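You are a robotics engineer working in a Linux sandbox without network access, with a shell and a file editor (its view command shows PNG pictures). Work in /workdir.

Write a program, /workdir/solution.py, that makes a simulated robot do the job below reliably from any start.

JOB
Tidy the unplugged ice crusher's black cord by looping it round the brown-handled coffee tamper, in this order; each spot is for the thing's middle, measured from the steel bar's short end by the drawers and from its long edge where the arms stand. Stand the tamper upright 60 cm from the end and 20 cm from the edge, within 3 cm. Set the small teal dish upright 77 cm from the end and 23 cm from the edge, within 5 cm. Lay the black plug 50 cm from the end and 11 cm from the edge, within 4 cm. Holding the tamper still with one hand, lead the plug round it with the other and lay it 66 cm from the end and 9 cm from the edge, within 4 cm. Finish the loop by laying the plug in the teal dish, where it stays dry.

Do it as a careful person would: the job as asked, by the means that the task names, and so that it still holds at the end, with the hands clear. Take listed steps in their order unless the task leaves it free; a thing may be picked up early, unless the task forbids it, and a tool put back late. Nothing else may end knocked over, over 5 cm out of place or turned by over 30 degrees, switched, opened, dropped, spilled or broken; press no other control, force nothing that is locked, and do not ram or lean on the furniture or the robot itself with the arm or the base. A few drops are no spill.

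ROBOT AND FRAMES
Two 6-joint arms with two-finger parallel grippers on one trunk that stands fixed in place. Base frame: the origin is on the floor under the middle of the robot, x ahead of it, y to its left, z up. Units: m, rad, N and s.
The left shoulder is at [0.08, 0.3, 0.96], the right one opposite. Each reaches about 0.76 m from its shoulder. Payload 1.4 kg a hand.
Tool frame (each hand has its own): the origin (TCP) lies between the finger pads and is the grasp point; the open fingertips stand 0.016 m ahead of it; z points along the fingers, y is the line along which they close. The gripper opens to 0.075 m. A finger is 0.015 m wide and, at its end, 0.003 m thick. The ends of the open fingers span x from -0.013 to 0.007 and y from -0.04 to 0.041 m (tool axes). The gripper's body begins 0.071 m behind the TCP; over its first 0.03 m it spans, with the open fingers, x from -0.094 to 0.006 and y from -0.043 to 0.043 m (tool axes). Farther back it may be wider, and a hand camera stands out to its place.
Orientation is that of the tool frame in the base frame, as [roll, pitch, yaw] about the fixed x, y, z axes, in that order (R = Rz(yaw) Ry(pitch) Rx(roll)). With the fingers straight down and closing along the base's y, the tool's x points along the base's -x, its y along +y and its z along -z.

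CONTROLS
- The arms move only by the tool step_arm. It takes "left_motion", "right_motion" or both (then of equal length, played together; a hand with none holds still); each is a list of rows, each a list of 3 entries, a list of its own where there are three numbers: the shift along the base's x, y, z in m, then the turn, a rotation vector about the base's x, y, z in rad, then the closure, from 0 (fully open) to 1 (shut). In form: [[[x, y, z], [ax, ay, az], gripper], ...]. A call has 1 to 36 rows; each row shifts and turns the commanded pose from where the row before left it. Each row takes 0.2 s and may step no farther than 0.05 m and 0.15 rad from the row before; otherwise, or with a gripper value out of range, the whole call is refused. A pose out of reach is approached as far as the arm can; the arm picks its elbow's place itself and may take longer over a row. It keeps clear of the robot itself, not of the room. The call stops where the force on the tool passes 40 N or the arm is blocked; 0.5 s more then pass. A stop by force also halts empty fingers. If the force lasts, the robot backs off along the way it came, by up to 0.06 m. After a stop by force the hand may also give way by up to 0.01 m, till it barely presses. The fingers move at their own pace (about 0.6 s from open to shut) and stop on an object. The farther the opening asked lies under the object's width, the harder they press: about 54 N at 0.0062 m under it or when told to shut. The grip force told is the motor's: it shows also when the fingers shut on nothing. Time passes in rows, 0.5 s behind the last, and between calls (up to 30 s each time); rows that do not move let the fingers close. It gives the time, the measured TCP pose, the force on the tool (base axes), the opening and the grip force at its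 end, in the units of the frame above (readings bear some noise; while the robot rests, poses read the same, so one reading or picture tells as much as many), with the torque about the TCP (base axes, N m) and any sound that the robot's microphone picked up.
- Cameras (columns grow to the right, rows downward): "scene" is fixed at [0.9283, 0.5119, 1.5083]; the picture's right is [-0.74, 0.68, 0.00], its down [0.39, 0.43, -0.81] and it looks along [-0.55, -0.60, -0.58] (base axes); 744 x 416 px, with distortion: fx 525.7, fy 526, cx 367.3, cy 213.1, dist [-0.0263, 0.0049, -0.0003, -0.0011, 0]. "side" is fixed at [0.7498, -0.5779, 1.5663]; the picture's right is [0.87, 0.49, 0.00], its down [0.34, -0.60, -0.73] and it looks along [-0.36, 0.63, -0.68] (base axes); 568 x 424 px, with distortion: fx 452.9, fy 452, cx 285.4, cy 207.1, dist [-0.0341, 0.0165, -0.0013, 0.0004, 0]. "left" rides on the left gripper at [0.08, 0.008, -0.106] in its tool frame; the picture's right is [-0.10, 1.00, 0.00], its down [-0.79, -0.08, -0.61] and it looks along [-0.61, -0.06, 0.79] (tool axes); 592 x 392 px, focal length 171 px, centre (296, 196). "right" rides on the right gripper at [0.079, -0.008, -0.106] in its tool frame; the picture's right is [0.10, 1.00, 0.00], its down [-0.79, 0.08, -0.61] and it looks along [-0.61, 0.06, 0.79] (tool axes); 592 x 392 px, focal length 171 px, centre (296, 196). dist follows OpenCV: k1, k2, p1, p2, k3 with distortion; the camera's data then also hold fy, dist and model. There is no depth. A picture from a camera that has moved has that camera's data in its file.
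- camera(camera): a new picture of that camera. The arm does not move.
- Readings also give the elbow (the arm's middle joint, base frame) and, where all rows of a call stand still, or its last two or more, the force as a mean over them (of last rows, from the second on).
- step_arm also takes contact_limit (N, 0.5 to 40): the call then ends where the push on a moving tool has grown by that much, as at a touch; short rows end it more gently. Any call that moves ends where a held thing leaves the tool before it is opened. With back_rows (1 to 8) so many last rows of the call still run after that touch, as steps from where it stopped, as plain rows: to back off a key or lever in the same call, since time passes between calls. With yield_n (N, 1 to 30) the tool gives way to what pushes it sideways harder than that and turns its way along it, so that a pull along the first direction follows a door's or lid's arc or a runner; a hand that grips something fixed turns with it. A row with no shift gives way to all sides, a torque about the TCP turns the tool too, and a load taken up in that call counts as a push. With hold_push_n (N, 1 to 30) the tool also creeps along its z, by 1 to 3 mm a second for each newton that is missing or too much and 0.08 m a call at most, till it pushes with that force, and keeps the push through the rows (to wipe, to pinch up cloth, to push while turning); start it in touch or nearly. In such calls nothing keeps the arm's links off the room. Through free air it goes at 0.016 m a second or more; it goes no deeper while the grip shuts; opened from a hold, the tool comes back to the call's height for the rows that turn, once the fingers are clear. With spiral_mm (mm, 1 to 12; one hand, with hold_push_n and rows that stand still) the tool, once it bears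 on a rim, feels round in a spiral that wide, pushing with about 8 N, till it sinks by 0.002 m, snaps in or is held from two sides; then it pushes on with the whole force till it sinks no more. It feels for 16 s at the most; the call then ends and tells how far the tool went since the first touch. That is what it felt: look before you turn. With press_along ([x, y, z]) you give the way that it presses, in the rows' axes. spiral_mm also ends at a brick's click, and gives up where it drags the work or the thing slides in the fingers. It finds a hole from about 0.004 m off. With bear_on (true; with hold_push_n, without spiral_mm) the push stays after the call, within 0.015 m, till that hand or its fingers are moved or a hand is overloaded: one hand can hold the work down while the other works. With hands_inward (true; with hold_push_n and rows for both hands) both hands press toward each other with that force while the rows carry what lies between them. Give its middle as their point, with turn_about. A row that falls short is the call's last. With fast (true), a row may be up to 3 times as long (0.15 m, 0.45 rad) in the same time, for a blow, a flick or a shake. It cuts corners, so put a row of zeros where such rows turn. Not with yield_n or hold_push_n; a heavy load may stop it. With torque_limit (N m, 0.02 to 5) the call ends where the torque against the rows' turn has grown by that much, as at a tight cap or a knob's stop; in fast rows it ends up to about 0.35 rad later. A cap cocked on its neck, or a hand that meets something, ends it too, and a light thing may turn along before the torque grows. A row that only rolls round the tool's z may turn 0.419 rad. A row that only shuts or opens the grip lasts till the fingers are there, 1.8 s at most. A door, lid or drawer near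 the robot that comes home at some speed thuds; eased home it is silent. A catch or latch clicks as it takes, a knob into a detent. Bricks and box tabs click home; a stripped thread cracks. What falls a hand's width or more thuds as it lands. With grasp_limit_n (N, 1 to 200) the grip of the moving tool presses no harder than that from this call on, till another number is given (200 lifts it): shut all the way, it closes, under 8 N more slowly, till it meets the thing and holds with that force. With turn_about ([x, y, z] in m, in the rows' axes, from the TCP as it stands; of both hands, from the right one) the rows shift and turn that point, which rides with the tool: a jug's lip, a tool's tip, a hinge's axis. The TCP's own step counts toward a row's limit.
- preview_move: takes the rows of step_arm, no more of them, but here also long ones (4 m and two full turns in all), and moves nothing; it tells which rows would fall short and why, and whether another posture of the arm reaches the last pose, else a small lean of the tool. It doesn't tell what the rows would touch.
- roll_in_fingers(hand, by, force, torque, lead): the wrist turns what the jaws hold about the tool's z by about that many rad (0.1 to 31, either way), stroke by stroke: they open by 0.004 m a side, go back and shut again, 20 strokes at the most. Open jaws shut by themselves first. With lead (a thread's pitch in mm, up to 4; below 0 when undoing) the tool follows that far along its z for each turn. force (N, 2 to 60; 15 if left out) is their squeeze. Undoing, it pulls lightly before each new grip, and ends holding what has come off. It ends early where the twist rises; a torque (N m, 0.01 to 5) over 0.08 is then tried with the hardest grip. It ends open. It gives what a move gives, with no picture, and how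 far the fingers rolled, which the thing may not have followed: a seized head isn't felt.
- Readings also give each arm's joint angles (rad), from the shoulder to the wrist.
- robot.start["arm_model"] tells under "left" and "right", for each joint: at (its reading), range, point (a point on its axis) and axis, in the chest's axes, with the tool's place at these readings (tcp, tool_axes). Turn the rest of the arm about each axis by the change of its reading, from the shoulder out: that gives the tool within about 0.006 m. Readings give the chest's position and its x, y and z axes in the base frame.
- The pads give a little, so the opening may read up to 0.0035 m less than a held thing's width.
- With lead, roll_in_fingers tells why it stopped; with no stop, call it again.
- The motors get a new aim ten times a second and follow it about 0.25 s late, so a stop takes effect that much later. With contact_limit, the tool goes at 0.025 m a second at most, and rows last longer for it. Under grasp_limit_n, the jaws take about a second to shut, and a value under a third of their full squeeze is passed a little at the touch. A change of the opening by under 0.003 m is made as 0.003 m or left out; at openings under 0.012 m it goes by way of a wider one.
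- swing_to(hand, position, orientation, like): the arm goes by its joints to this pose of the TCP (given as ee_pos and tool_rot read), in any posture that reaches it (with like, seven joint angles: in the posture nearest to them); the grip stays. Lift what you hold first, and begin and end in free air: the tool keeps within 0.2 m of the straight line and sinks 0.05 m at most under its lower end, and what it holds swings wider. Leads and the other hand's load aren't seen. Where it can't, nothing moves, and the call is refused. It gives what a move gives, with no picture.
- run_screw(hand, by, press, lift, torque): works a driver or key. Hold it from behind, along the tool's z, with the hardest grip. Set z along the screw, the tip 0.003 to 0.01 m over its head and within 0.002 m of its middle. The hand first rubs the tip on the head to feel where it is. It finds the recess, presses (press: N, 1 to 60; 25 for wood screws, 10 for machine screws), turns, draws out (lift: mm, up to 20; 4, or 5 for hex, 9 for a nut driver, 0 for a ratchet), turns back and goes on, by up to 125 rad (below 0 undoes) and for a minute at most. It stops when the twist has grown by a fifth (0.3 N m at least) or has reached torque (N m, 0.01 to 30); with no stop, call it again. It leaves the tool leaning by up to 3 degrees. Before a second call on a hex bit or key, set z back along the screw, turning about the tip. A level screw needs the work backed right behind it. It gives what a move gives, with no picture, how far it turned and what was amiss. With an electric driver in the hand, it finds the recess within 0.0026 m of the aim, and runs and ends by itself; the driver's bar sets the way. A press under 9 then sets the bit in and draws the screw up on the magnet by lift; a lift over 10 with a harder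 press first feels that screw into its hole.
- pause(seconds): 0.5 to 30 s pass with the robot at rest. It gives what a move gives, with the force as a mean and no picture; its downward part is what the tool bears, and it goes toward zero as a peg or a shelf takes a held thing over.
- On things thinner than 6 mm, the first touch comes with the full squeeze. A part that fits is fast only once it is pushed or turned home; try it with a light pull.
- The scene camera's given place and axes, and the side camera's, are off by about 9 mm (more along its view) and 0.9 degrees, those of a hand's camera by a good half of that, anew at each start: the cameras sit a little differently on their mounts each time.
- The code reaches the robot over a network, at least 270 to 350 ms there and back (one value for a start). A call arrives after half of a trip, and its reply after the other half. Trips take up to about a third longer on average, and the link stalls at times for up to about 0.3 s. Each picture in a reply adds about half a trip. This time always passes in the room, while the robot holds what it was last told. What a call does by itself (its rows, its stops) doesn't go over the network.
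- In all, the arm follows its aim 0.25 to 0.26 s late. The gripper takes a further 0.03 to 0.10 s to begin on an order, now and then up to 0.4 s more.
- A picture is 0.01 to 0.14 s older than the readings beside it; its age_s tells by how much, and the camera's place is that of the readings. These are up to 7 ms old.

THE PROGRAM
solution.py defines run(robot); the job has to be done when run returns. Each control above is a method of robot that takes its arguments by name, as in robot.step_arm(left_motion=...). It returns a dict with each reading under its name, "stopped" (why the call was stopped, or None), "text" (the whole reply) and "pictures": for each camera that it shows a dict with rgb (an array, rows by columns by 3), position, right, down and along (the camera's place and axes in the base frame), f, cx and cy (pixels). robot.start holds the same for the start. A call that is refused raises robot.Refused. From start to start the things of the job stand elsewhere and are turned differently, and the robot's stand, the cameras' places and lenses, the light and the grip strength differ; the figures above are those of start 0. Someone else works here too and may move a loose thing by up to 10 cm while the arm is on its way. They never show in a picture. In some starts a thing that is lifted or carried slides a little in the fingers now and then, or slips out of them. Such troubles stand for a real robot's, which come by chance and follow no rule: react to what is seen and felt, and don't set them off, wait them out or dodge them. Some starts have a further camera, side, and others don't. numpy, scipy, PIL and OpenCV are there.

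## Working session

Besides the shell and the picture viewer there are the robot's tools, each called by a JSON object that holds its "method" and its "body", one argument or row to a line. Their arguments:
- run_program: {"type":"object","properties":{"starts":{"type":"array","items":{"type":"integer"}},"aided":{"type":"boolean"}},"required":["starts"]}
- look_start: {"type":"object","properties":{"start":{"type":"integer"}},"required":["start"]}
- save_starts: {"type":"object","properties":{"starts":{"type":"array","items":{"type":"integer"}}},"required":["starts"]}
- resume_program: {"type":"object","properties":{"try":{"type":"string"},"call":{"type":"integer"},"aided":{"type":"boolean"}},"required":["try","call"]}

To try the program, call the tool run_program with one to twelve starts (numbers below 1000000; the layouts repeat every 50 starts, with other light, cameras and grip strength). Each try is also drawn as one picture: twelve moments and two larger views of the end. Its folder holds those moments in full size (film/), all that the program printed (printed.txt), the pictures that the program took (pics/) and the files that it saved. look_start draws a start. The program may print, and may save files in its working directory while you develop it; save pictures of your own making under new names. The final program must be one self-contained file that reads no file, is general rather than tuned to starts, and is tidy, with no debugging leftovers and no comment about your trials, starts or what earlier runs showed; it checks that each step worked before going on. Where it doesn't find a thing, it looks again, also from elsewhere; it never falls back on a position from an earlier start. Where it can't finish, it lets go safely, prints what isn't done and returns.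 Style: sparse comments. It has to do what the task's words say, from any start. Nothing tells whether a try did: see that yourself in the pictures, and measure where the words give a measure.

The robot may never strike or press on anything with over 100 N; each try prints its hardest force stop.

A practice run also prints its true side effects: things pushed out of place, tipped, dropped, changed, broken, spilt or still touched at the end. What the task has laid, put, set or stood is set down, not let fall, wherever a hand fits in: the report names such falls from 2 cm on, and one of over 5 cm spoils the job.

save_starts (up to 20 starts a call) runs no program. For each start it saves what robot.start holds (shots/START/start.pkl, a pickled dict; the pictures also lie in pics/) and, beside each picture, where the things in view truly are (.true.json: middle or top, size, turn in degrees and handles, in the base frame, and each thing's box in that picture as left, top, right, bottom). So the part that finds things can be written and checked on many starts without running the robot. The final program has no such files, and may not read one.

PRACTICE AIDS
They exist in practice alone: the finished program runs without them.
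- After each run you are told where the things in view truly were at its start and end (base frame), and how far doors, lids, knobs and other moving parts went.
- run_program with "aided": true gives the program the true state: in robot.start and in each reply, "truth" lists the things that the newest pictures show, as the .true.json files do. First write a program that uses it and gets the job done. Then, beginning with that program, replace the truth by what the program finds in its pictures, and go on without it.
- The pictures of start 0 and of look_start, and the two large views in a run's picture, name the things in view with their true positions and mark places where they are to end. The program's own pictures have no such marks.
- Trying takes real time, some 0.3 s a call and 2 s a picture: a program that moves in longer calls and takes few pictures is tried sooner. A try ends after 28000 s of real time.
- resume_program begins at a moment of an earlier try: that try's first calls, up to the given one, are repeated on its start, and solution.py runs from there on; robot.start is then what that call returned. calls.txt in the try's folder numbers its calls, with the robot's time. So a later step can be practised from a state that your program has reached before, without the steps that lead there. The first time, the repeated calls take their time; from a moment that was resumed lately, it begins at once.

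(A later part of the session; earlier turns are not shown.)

View /workdir/view/m.png

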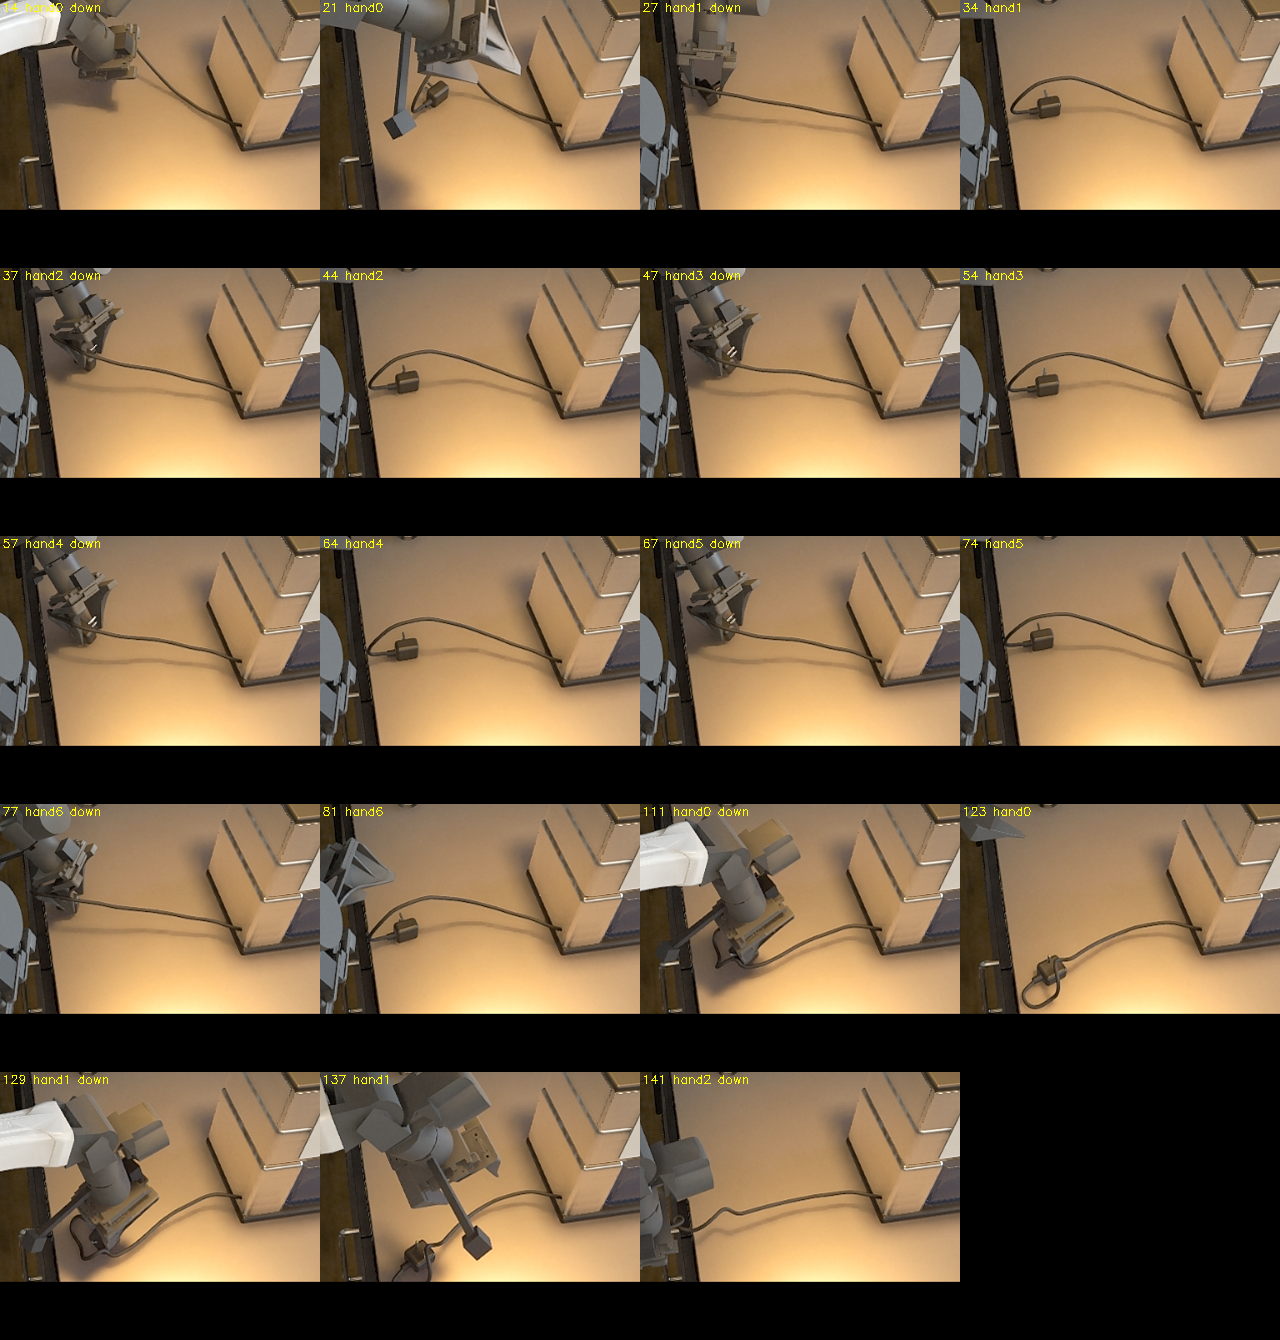

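```bash
cd /workdir; wc -l src/*.py solution.py; cat src/g_job.py
```

```text
    79 src/a_head.py
   108 src/b_world.py
   120 src/c_arm.py
   437 src/d_plan.py
   163 src/e_view.py
   487 src/f_eyes.py
   608 src/g_job.py
  2060 solution.py
  4062 total


# ---------------------------------------------------------------- the job

TRAVEL, CARRY, CREEP = 0.035, 0.013, 0.008
# Places for the plug while the cord is made ready, well away from the job's spots.
HANDOVER, REST = (0.06, 0.75), (0.09, 0.58)
# The cord's place round the tamper.
LOOP = np.array([(0.06, -0.075, 0.01), (-0.01, -0.065, 0), (-0.06, -0.015, 0), (-0.05, 0.06, 0), (-0.005, 0.13, 0.04)])
# Each thing's spot, how far from it the thing may be seen, and where it is aimed.
SPOTS = {"tamper": (TAMPER_SPOT, 0.018, TAMPER_SPOT), "dish": (DISH_SPOT, 0.034, (0.222, 0.778))}


class Job:
    def __init__(self, robot):
        self.rig = Rig(robot)
        self.left, self.right = self.arms = [self.rig.arms[side] for side in SIDES]
        self.world = World()
        self.things = self.world.things
        self.plan = Planner(self.world, self.rig.arms)
        self.eyes = Eyes(self.rig, self.plan)
        self.ready, self.done = False, 0
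        _J[0] = self  #DEV

    def go(self, arm, p, R):
        for _ in range(3):
            if not self.rig.follow(arm, self.plan.route(arm, p, R), TRAVEL):
                return
        raise Trouble(f"the {arm.side} arm is blocked")

    def home(self, arm):
        pose = arm.outward(0.27, 10 if arm is self.left else -10, 1.1, 28)
        if np.linalg.norm(arm.pose[0] - pose[0]) > 0.04:
            self.go(arm, *pose)

    # ---- looking

    def survey(self):
        self.things.clear()
        self.world.cord = None
        for arm in self.arms:
            p, R = arm.pose
            self.rig.straight(arm, np.r_[p[:2], max(0.97, p[2])], R, TRAVEL, tries=1)
        for reach, swing, z, tilt in ((0.3, 0, 1.11, 30), (0.27, 10, 1.16, 34), (0.28, -8, 1.07, 24)):
            for arm in self.arms:
                self.go(arm, *arm.outward(reach, swing - 10 * (arm is self.left), z, tilt))
            views = [self.eyes.view(arm) for arm in self.arms]
            p, R = self.right.outward(reach + 0.13, swing - 28, z, tilt + 4)
            self.go(self.right, p, R @ yawed(np.radians(80)))
            missing = self.eyes.survey(views, self.eyes.view(self.right))
            if not missing:
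                return
        if missing != "jigger":
            raise Trouble(f"the {missing} was not found")

    def view_of(self, arm, points, far, had=()):
        self.go(arm, *self.eyes.vantage(arm, points, far, had))
        return self.eyes.view(arm)

    def find(self, arm, name):
        """Looks for a thing from where the hand is, then from one vantage after another."""
        views = [self.eyes.view(arm)]
        for far, radius in ((0, 0.06), (0.22, 0.13), (0.24, 0.15), (0.33, 0.2), (0.4, 0.4), (0.45, 0.5)):
            if far:
                views.append(self.view_of(arm, around(self.things[name].at, 0.3 * far, 0.03), far, views))
                if name == "plug" and self.haul_in(arm, views[-2:]):
                    views = [self.eyes.view(arm)]
                    continue
            if self.eyes.update(views[-2:], name, radius):
                return self.things[name]
        raise Trouble(f"the {name} is not to be seen where it can be taken")

    def inspect(self, arm, *by_way_of):
        """Finds the plug from above and traces the cord if it shows; gives the last view."""
        world, views = self.world, []
        looks = [(0.34, 0)] * (1 if "plug" in self.things else 2) + [(0.32, 0.13), (0.28, 0.2), (0.3, 0.3), (0.42, 0.5)]
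        for far, radius in looks:
            plug = self.things.get("plug")
            ends = np.array([plug.at if plug else world.spot((0.12, 0.42)), np.r_[world.anchor[:2] - [0.05, 0], TOP]])
            points = [around(at, 0.08, 0.04) for at in (*np.linspace(*ends, 3), *map(world.spot, by_way_of))]
            points += [] if by_way_of else [around(ends[0] + 0.03 * UP, 0.1, 0.04)]
            views.append(self.view_of(arm, np.vstack(points), far, views))
            if radius and self.eyes.follow_cord(views[-3:], radius):
                break
        if "plug" not in self.things:
            raise Trouble("the plug was not found")
        SEE()  #DEV
        return views[-1]

    def looped(self, at):
        """Whether the cord, as far as it was seen, goes round a place the right way."""
        if self.world.cord is not None: NOTE("wrap", np.degrees(self.world.wrapped(at)).round(), apart(self.world.cord, at).min().round(3))  #DEV
        return self.world.cord is None or self.world.wrapped(at) > 0

    def review(self, view):
        """Finds tamper and dish in a view, and looks more closely at one that isn't seen on its spot."""
        for name in SPOTS:
            if not self.eyes.update([view], name, 0.04) or self.misplaced(name):
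                self.home(self.right)
                self.go(self.left, *self.eyes.vantage(self.left, around(self.things[name].at, 0.1, 0.03), 0.26))
                self.find(self.left, name)

    def check(self, arm):
        """Checks the loop, and puts tamper and dish back if they have left their spots."""
        self.review(self.inspect(arm, (0.2, 0.45), (0.17, 0.66)))
        self.home(self.right)
        if not self.looped(self.things["tamper"].at):
            self.ready, self.done = False, 0
            raise Trouble("the cord does not go round the tamper")
        for name in SPOTS:
            self.stand(name)

    def plug_in_dish(self):
        points, views = np.vstack([around(self.things[name].at, 0.1, 0.04) for name in ("dish", "dish", "tamper")]), []
        for far in (0.3, 0.32, 0.28):
            views.append(self.view_of(self.left, points, far, views))
            if len(views) == 1:
                self.review(views[0])
            elif self.eyes.on_rim(views[-2:]):
                break
            elif self.eyes.in_dish(views[-2:]):
                return True
        return False

    # ---- handling

    def grip(self, arm, move, force=200):
        """Closes in on a move's first pose; backs off again if the fingers shut on nothing."""
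        self.rig.fingers(arm, move.opening)
        self.rig.straight(arm, *backed_off(move.p[0], move.R[0], 0.03), tries=1)
        self.rig.straight(arm, move.p[0], move.R[0])
        self.rig.fingers(arm, 0, force)
        arm.held = move.held
        self.eyes.view(arm)  #DEV
        if not arm.holds:
            print("missed", _TAG[0], arm.width)  #DEV
            self.release(arm, move.opening)
            return False
        move.p = move.p + arm.pose[0] - move.p[0]
        return True

    def take(self, arm, name, planner, force=200):
        """Grips a thing as the planner says, after a close look, and gives the planned move."""
        self.world.misses = []
        for attempt in range(8):
            thing = self.things[name]
            move = planner(thing)
            if move is None and self.world.cord is not None:
                self.world.cord = None
                move = planner(thing)
            if move is None:
                raise NoMove(f"the {arm.side} hand can't move the {name}")
            NOTE("plan", name, arm.side, move.cost, "tilt", np.degrees(np.arccos(-move.R[0, 2, 2])), "y", move.R[0, :, 1])  #DEV
            self.go(arm, *backed_off(move.p[0], move.R[0]))
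            near = arm.pose[0]
            seen = self.find(arm, name)
            shift = seen.centre - thing.centre
            askew = abs((seen.axes[:, 1] - thing.axes[:, 1]) @ move.R[0, :, 1]) if name == "plug" else 0
            if np.linalg.norm(shift) > 0.016 or askew > 0.4 + 0.1 * attempt:
                continue
            move.p[:2] += shift * [1, 1, 0]
            if np.linalg.norm(arm.pose[0] - near) > 0.01:
                self.go(arm, *backed_off(move.p[0], move.R[0]))
            if self.grip(arm, move, force):
                return move
            self.world.misses.append(move.R[0])
            self.find(arm, name)
        raise Trouble(f"the {name} could not be gripped")

    def withdraw(self, arm, rise):
        p, R = arm.pose
        points = np.array([p, backed_off(p, R)[0]]) + rise * UP
        self.rig.follow(arm, (points, np.array([arm.leant(points[0], R) if rise else R, arm.leant(points[1], R)])), CARRY)

    def release(self, arm, opening, rise=0.0):
        self.rig.fingers(arm, opening)
        self.withdraw(arm, rise)
        self.rig.fingers(arm, OPEN)

    def carry(self, arm, name, path):
        """Tells whether the thing came along to the path's end."""
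        stopped = (self.rig.follow(arm, path, CARRY, 5 if name == "plug" else 36)
                   or self.rig.straight(arm, path[0][-1], path[1][-1], tries=1))
        if stopped: print("carry", stopped[-30:])  #DEV
        return not stopped and arm.holds

    def put(self, arm, name, move, first=0, rise=0.0):
        """Makes the rest of a move, or as much of it as goes, and sets the thing down."""
        last = len(move.p) - 1
        if first == 0:
            self.rig.straight(arm, move.p[1], move.R[1], tries=1)
        if arm.holds and self.carry(arm, name, move.part(first + 1, last - 1)):
            self.rig.straight(arm, move.p[last] - 0.002 * UP, move.R[last], CREEP, tries=2)
            self.leave(arm, name, move, last, rise)
        else:
            self.break_off(arm, name, move)

    def break_off(self, arm, name, move):
        """Ends a move early: what is still held goes back to the last free place on its way."""
        p, R = arm.pose
        last = (np.linalg.norm(move.p - p, axis=1) + 0.04 * np.linalg.norm(move.R - R, axis=(1, 2))).argmin()
        if arm.holds:
            back = max(k for k in range(last + 1) if k < 2 or self.world.free(self.things[name], move.track[k]))
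            if back < last:
                self.rig.follow(arm, [part[::-1] for part in move.part(back, last - 1)], CARRY)
            last = back
            self.rig.straight(arm, np.r_[arm.pose[0][:2], move.p[last, 2] - move.track[last, 2] + TOP], arm.pose[1], CREEP, tries=2)
        self.leave(arm, name, move, last)

    def leave(self, arm, name, move, index, rise=0.0):
        thing = self.things[name]
        SEE("down")  #DEV
        thing.at = np.r_[(move.track[index] + arm.pose[0] - move.p[index])[:2], TOP]
        if name == "plug":
            thing.twist += move.spins[index]
            self.world.cord = None
        self.release(arm, min(OPEN, arm.width + thing.release - thing.held), rise)

    def move(self, arm, name, planner):
        self.put(arm, name, self.take(arm, name, planner))
        return self.find(arm, name)

    def shift(self, name, goal):
        grasps = tamper_grasps if name == "tamper" else dish_grasps
        try:
            self.move(self.left, name, lambda thing: self.plan.transfer(self.left, thing, grasps(thing), goal))
        except NoMove:
            self.home(self.left)
            self.move(self.right, name, lambda thing: self.plan.transfer(self.right, thing, grasps(thing), goal))
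            self.home(self.right)

    def row(self, plug, place, lift, wish, weight):
        """A point on the plug's way: where, how high, the turn to the cord's wished heading, and the weight of that wish."""
        return np.r_[self.world.spot(place) + lift * UP, np.radians(wish) - plug.twist, weight]

    def leading(self, arm, *ways, floor=0.0, into=()):
        """A planner for the first of these ways that the arm can go."""
        def planner(plug):
            for way in ways:
                rows = [self.row(plug, *point) for point in way + [(way[-1][0], floor, *way[-1][2:])]]
                move = self.plan.lead(arm, plug, np.array([np.r_[plug.at, 0, 0], np.r_[plug.at[:2], rows[0][2], 0, 0]] + rows), into)
                if move:
                    return move
                NOTE("way fails")  #DEV
            return None
        return planner

    def haul_in(self, arm, views):
        """If the plug hangs over the bar's edge, lifts it back by its cord; tells whether it hung there."""
        world, cord = self.world, self.eyes.overhanging(views)
        if cord is None:
            return False
        bite = int(np.argmax(cord[:, 0] < world.lip + 0.05))
        at = np.r_[cord[bite, :2] + 0.07 * unit(cord[bite + 1] - cord[bite])[:2], TOP]
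        tail = Thing("cord", at, middle=cord[bite], twist=winding(cord[:bite + 1]), bite=bite)
        along = np.clip(world.measures(at)[1], 0.55, 0.68)
        world.cord, world.misses, self.things["plug"] = cord, [], Thing("plug", at, twist=tail.twist)
        move = self.leading(arm, *([((depth, along), 0.14, -60, 0.3)] for depth in (0.13, 0.09)), floor=0.03)(tail)
        print("haul", arm.side, move and move.cost)  #DEV
        if move:
            move.p[0, 2] -= 0.007
            self.go(arm, *backed_off(move.p[0], move.R[0]))
            if self.grip(arm, move):
                self.put(arm, "plug", move)
        world.cord = None
        return True

    # ---- making the cord ready

    def park_tamper(self):
        world, tamper = self.world, self.things["tamper"]
        places = world.spot((0, 0)) + grid(np.arange(0.08, 0.3, 0.02), np.arange(0.8, 1.1, 0.02), [0])
        cost = (apart(places, tamper.at) + 0.5 * apart(places, world.spot(TAMPER_SPOT))
                + 5 * np.maximum(0.13 - apart(places, self.things["dish"].at), 0)
                + 5 * np.maximum(0.19 - apart(places, world.spot(HANDOVER)), 0)
                + 5 * np.maximum(0.26 - apart(places, world.spot(TAMPER_SPOT)), 0)
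                + 3 * np.maximum(apart(places, self.left.base) - 0.6, 0))
        for _ in range(4):
            if apart(self.things["tamper"].at, places[cost.argmin()]) > 0.04:
                self.shift("tamper", places[cost.argmin()])
        self.home(self.left)

    def drawing(self, arm, plug):
        """Plans how to pinch the cord short of the plug and draw the plug out by it."""
        cord, moves = self.world.cord, []
        for bite in range(LINKS - 4, 10, -3) if cord is not None else ():
            tail = replace(plug, name="cord", twist=winding(cord[:bite + 1]), bite=bite)
            wish = np.clip(0, *np.degrees(tail.twist) + [-150, 60])
            move = self.leading(arm, [((0.07, 0.52), 0.02, wish, 0.3)], [((0.12, 0.48), 0.02, wish, 0.3)])(tail)
            if move:
                move.cost += 30 + 0.6 * (LINKS - bite)
                move.p[0, 2] -= 0.007 * (cord[bite, 2] < TOP + 0.012)
                NOTE("bite", bite, move.cost)  #DEV
                moves.append(move)
        return cheapest(moves)

    def unwinding(self, arm):
        """A planner that pulls the cord out, turns the plug against its curl and lays it between the arms."""
        def planner(plug):
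            twist, (depth, along) = np.degrees(plug.twist), self.world.measures(plug.at)
            most, wish = (max(twist - 230, -60), max(twist - 170, 0 if twist > 40 else -30)) if twist > -30 else (max(twist, -30),) * 2
            if along > 0.58:
                ways = [[(-0.08, 0.66 if arm is self.left else 0.58)] * 2, [(-0.06, 0.7)] * 2]
            elif twist > 40:
                start = [(0.14, 0.41)] * int(depth > 0.2 and twist > 200)
                ways = [start + [(0.02, 0.47), (-0.1, 0.52), (-0.1, 0.56)], start + [(0.03, 0.52), (-0.07, 0.62), (-0.08, 0.68)]]
            else:
                ways = [[(0.04, 0.6)]]
            ways = [[(place, 0.025, most, 0.3) for place in way] + [(HANDOVER, 0.022, wish, 0.8)] for way in ways]
            return cheapest([self.leading(arm, *ways)(plug), self.drawing(arm, plug)])
        return planner

    def stretching(self, plug):
        """Plans how the left hand pulls the cord out and gives it back, while the right one's fingertips press a bight into it."""
        anchor, rest, best = self.world.anchor, [(REST, 0.015, -60, 0.6)], (0.012, None)
        for direction in np.radians([163, 156, 149]):
            way = [(self.world.measures(anchor + (CORD + RELIEF) * heading(direction)), 0.02, -45, 1), ((0.13, 0.61), 0.02, -70, 0.6)]
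            move = self.leading(self.left, way + [((0.16, 0.57), 0.02, -70, 0.2)] + rest, way + rest,
                                [way[0], ((0.08, 0.6), 0.02, -70, 0.6)] + rest)(plug)
            if move is None:
                continue
            taut, bent = move.marks[2:4]
            index = np.r_[taut, taut, taut:bent + 1, bent]
            ends = (move.track + RELIEF * heading(plug.twist + move.spins))[index]
            span, near, far = apart(ends, anchor), 0.21, np.linspace(0.19, 0.18, len(index))
            angle = np.arccos(np.clip((near ** 2 + span ** 2 - far ** 2) / (2 * near * span), -1, 1))
            tips = anchor + near * heading(bearing(ends - anchor) + angle)
            tips[:2] = anchor + near * heading(bearing(ends[0] - anchor) - 0.35)
            tips[-1] += 0.05 * unit(unit(anchor - tips[-1]) + unit(ends[-1] - tips[-1]))
            tips[:, 2] = TOP + 0.07 * (np.arange(len(tips)) == 0)
            gap, move.poke = self.plan.poke(self.right, tips, (move.p[index], move.R[index]))
            if gap > 0.022:
                return move
            best = max(best, (gap, move), key=lambda option: option[0])
        return best[1]

    def hand_over(self):
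        for attempt in range(7):
            plug = self.things["plug"]
            if plug.twist < np.radians(80 + 12 * attempt) and self.world.measures(plug.at)[1] > 0.56 and self.stretching(plug):
                return
            TAG(f"hand{attempt}")  #DEV
            moves = {arm: self.unwinding(arm)(plug) for arm in (self.right, self.left)[:1 + (attempt > 0)]}
            arm = min(moves, key=lambda arm: moves[arm].cost if moves[arm] else np.inf)
            with suppress(NoMove):
                self.move(arm, "plug", self.unwinding(arm))
            self.inspect(arm)
            self.home(arm)
        raise Trouble("the cord could not be unwound")

    def press_bight(self, move):
        """Sets the right hand's shut fingertips on the bar beyond the taut cord, and draws them across as the left gives way."""
        left, right, rig = self.left, self.right, self.rig
        p, R = move.poke
        aim = p[1] - 0.014 * UP
        rig.straight(right, p[1] + 0.025 * UP, R[1], tries=1)
        rig.straight(right, aim, R[1], CREEP, tries=1)
        NOTE("over", right.pose[0][2] - aim[2])  #DEV
        rig.straight(right, right.pose[0] + max(right.pose[0][2] - aim[2] - 0.007, 0) * UP, R[1], CREEP, tries=1)
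        p[:, 2] += right.pose[0][2] - p[1, 2]
        stopped = rig.together({right: (p[2:-1], R[2:-1]), left: move.part(*move.marks[2:4])}, 0.011)
        NOTE("lag", right.pose[0] - p[-2], left.pose[0] - move.p[move.marks[3]], stopped)  #DEV
        SEE("push")  #DEV
        loose = right.pose[0] + p[-1] - p[-2] + 0.012 * UP
        rig.straight(right, loose, right.leant(loose + 0.04 * UP, R[-1], 0.012), within=0.025, tries=2)
        self.withdraw(right, 0.04)

    def bend_cord(self):
        left, right, rig = self.left, self.right, self.rig
        move = self.take(left, "plug", self.stretching)
        reached = move.marks[2]
        move.p[reached] += 0.015 * unit((move.track[reached] - self.world.anchor) * [1, 1, 0])
        if not self.carry(left, "plug", move.part(1, reached)):
            self.break_off(left, "plug", move)
            return
        SEE("taut")  #DEV
        self.world.straightened = True
        plug = self.things.pop("plug")
        try:
            rig.fingers(right, 0, 10)
            with suppress(Trouble):
                self.go(right, *(poses[0] for poses in move.poke))
                self.press_bight(move)
                reached = move.marks[3]
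            self.home(right)
            rig.fingers(right, OPEN)
        finally:
            self.things["plug"] = plug
            self.put(left, "plug", move, reached)

    def match_arms(self, by_left, by_right):
        """Takes up the difference between the two hands' sightings of one thing."""
        offset = (by_left - by_right) * [0.4, 0.7, 0]
        NOTE("offset", offset)  #DEV
        if apart(by_left, by_right) < 0.022:
            self.left.offset += offset
            for name in SPOTS:
                self.things[name].at = self.things[name].at - offset

    def make_bight(self):
        """Lays the cord so that it passes the tamper's spot on the side toward the short end."""
        world, spot = self.world, self.world.spot(TAMPER_SPOT)
        for _ in range(5):
            self.hand_over()
            TAG("bend")  #DEV
            try:
                self.bend_cord()
            except NoMove:
                self.home(self.left)
                continue
            seen = self.find(self.left, "plug").at
            self.home(self.left)
            self.inspect(self.right, (0.2, 0.4))
            self.home(self.right)
            if world.cord is None:
                if apart(seen, world.spot(REST)) < 0.05:
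                    return
            elif self.looped(spot) and apart(world.cord, spot).min() > 0.04:
                return self.match_arms(seen, self.things["plug"].at)
        raise Trouble("the cord could not be laid round the tamper's spot")

    # ---- the steps

    def misplaced(self, name):
        return apart(self.things[name].at, self.world.spot(SPOTS[name][0])) > SPOTS[name][1]

    def stand(self, name):
        for _ in range(5):
            if not self.misplaced(name):
                return
            self.shift(name, self.world.spot(SPOTS[name][2]))
        raise Trouble(f"the {name} is not on its spot")

    def miss(self, spot):
        return self.world.measures(self.things["plug"].at) - spot

    def lay_at(self, spot, aim, ways):
        """Lays the plug with the right hand, and again while it isn't seen on the spot."""
        with suppress(NoMove):
            for attempt in range(4):
                self.move(self.right, "plug", self.leading(self.right, *ways(aim)))
                miss = self.miss(spot)
                SEE()  #DEV
                if np.linalg.norm(miss) < 0.024 + 0.003 * attempt:
                    return
                aim = aim - np.clip(0.5 * miss, -0.02, 0.02) * (np.linalg.norm(miss) < 0.07)

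    def lay_first(self):
        def ways(aim):
            return [[(over, 0.015, -50, 0.05), (aim, 0.012, -50, 0.3)] for over in ((0.225, 0.435), (0.2, 0.44), (0.16, 0.46))]
        self.home(self.left)
        self.lay_at(FIRST_SPOT, np.array([0.115, 0.495]), ways)
        if np.linalg.norm(self.miss(FIRST_SPOT)) > 0.033:
            raise Trouble("the plug could not be laid on its first spot")
        self.check(self.right)

    def hold_tamper(self, aims):
        """Takes hold of the tamper; gives the first aim for the plug at which both hands have room."""
        chosen = None

        def planner(tamper):
            nonlocal chosen
            if self.misplaced("tamper"):
                return None
            holds = [(self.plan.hold(self.left, tamper, self.right, self.row(self.things["plug"], aim, 0, -65, 1.5)), aim, rank)
                     for rank, aim in enumerate(aims)]
            hold, chosen, _ = min((h for h in holds if h[0]), key=lambda h: h[0].cost + 1.2 * h[2], default=(None,) * 3)
            return hold

        for _ in range(3):
            self.stand("tamper")
            try:
                self.take(self.left, "tamper", planner, 20)
                return np.array(chosen)
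            except NoMove:
                continue
        raise Trouble("the tamper could not be held")

    def lead_round(self):
        def ways(aim):
            start = [((0.085, 0.58), 0.012, -60, 0.1)] * int(self.world.measures(self.things["plug"].at)[1] < 0.56)
            return [start + detour + [(aim, 0.012, -65, 0.5)] for detour in ([(aim + (-0.05, 0.01), 0.012, -60, 0.1)], [])]
        aims = np.array([(0.078, 0.664), (0.07, 0.653), (0.072, 0.64)])
        for _ in range(3):
            aim = self.hold_tamper(aims)
            NOTE("aim", aim)  #DEV
            self.lay_at(SECOND_SPOT, aim, ways)
            self.home(self.right)
            self.release(self.left, OPEN)
            self.check(self.left)
            miss = self.miss(SECOND_SPOT)
            if np.linalg.norm(miss) < 0.032:
                return
            aims -= np.clip(0.5 * miss, -0.015, 0.015) * (np.linalg.norm(miss) < 0.07)
            self.lay_first()
        raise Trouble("the plug could not be laid on its second spot")

    def loop_is_low(self):
        """Traces the finished loop; tells whether it lies round the tamper below its top, as far as it shows."""
        world, tamper = self.world, self.things["tamper"]
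        points = np.vstack([around(tamper.at + (0.03, along, 0.05), 0.08, 0.04) for along in (-0.06, 0, 0.11)])
        for arm in (self.right, self.left):
            views = []
            self.home(self.left if arm is self.right else self.right)
            for far in (0.3, 0.28, 0.32):
                views.append(self.view_of(arm, points, far, views))
            if self.eyes.follow_loop(views):
                gaps = apart(world.cord, tamper.at)
                height = world.cord[gaps < gaps.min() + 0.03, 2].mean() - TOP
                print("loop", arm.side, round(1000 * height), round(1000 * (world.cord[:, 2].max() - TOP)), round(np.degrees(world.wrapped(tamper.at))), _TRUTH and round(1000 * (_TRUTH["ice crusher cord"]["centre"][2] - TOP)))  #DEV
                return self.looped(tamper.at) and height < 0.8 * tamper.height
        return True

    def dress(self):
        """Pinches the cord where it stands high, and lays it down in its place in the loop."""
        world, cord, moves = self.world, self.world.cord, []
        loop = spaced(np.array([world.anchor, *(self.things["tamper"].at + LOOP), self.things["dish"].at]), LINKS + 3)
        for arm in self.arms:
            self.home(arm)
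        for bite in range(9, LINKS - 8, 2):
            at, place = cord[bite], loop[bite, :2]
            spin = wrap(bearing(loop[bite + 1] - loop[bite - 1]) - bearing(cord[bite + 1] - cord[bite - 1]))
            way = np.array([[*at, 0, 0]] * 2 + [[*place, z, spin, 0.3] for z in (at[2], TOP + 0.02, TOP + 0.009)])
            for arm in self.arms if at[2] > TOP + 0.06 else ():
                move = self.plan.lead(arm, Thing("cord", at, middle=at, twist=0.0, bite=bite), way)
                if move:
                    moves.append((move.cost - 150 * at[2] + 0.15 * abs(bite - LINKS / 2), arm, move))
                    NOTE("dress", arm.side, bite, move.cost, moves[-1][0])  #DEV
        if not moves:
            raise Trouble("the cord could not be laid down round the tamper")
        _, arm, move = min(moves, key=lambda option: option[0])
        self.go(arm, *backed_off(move.p[0], move.R[0]))
        if self.grip(arm, move):
            self.carry(arm, "plug", move.part(1, len(move.p)))
            SEE("pinch")  #DEV
            self.release(arm, move.opening)
        self.home(self.right)

    def lay_in_dish(self):
        def planner(plug):
            way = [((0.15, 0.75), 0.045, -90, 0.2), (self.world.measures(self.things["dish"].at), 0.045, -115, 1.5)]
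            return self.leading(self.left, way, way[1:], floor=DISH_FLOOR + 0.008, into=("dish",))(plug)
        for _ in range(5):
            if "plug" in self.things:
                self.put(self.left, "plug", self.take(self.left, "plug", planner), rise=0.025)
            inside = self.plug_in_dish()
            SEE()  #DEV
            if inside:
                self.things.pop("plug", None)
            else:
                self.inspect(self.left)
            if inside and not any(map(self.misplaced, SPOTS)):
                return
            for name in SPOTS:
                self.stand(name)
        raise Trouble("the plug is not in the dish")

    def finish_loop(self):
        for spare in reversed(range(4)):
            self.lay_in_dish()
            if self.loop_is_low():
                return
            if spare:
                self.dress()
        raise Trouble("the cord does not lie round the tamper")

    def attempt(self, arm):
        """Looks at everything afresh, and goes on from the first step that isn't done."""
        steps = [lambda: self.stand("tamper"), lambda: self.stand("dish"), self.lay_first, self.lead_round, self.finish_loop]
        last_seen = [self.world.measures(self.things["plug"].at)] if "plug" in self.things else []
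        self.survey()
        if self.done < 4:
            TAG("start")  #DEV
            self.inspect(arm, *last_seen)
        for arm in self.arms:
            self.home(arm)
        if not self.ready:
            TAG("park")  #DEV
            self.park_tamper()
            self.make_bight()
            self.ready = True
        for step in steps[self.done:]:
            TAG(("tamper", "dish", "S3", "S4", "S5")[self.done])  #DEV
            step()
            self.done += 1

    def stand_clear(self):
        for arm in self.arms:
            if arm.closure > 0:
                self.release(arm, OPEN)
        for arm in self.arms:
            self.home(arm)


STEPS = ("stand the tamper", "set the dish", "lay the plug on its first spot", "lead it round the tamper", "lay it in the dish")


def run(robot):
    job = Job(robot)
    for arm in (job.right, job.left, job.right):
        for part in (lambda: job.attempt(arm), job.stand_clear):
            try:
                part()
            except (Trouble, robot.Refused) as trouble:
                print("Stopped:", trouble)
        if job.done == len(STEPS):
            return
    print("Not done:", "; ".join(STEPS[job.done:]))
```

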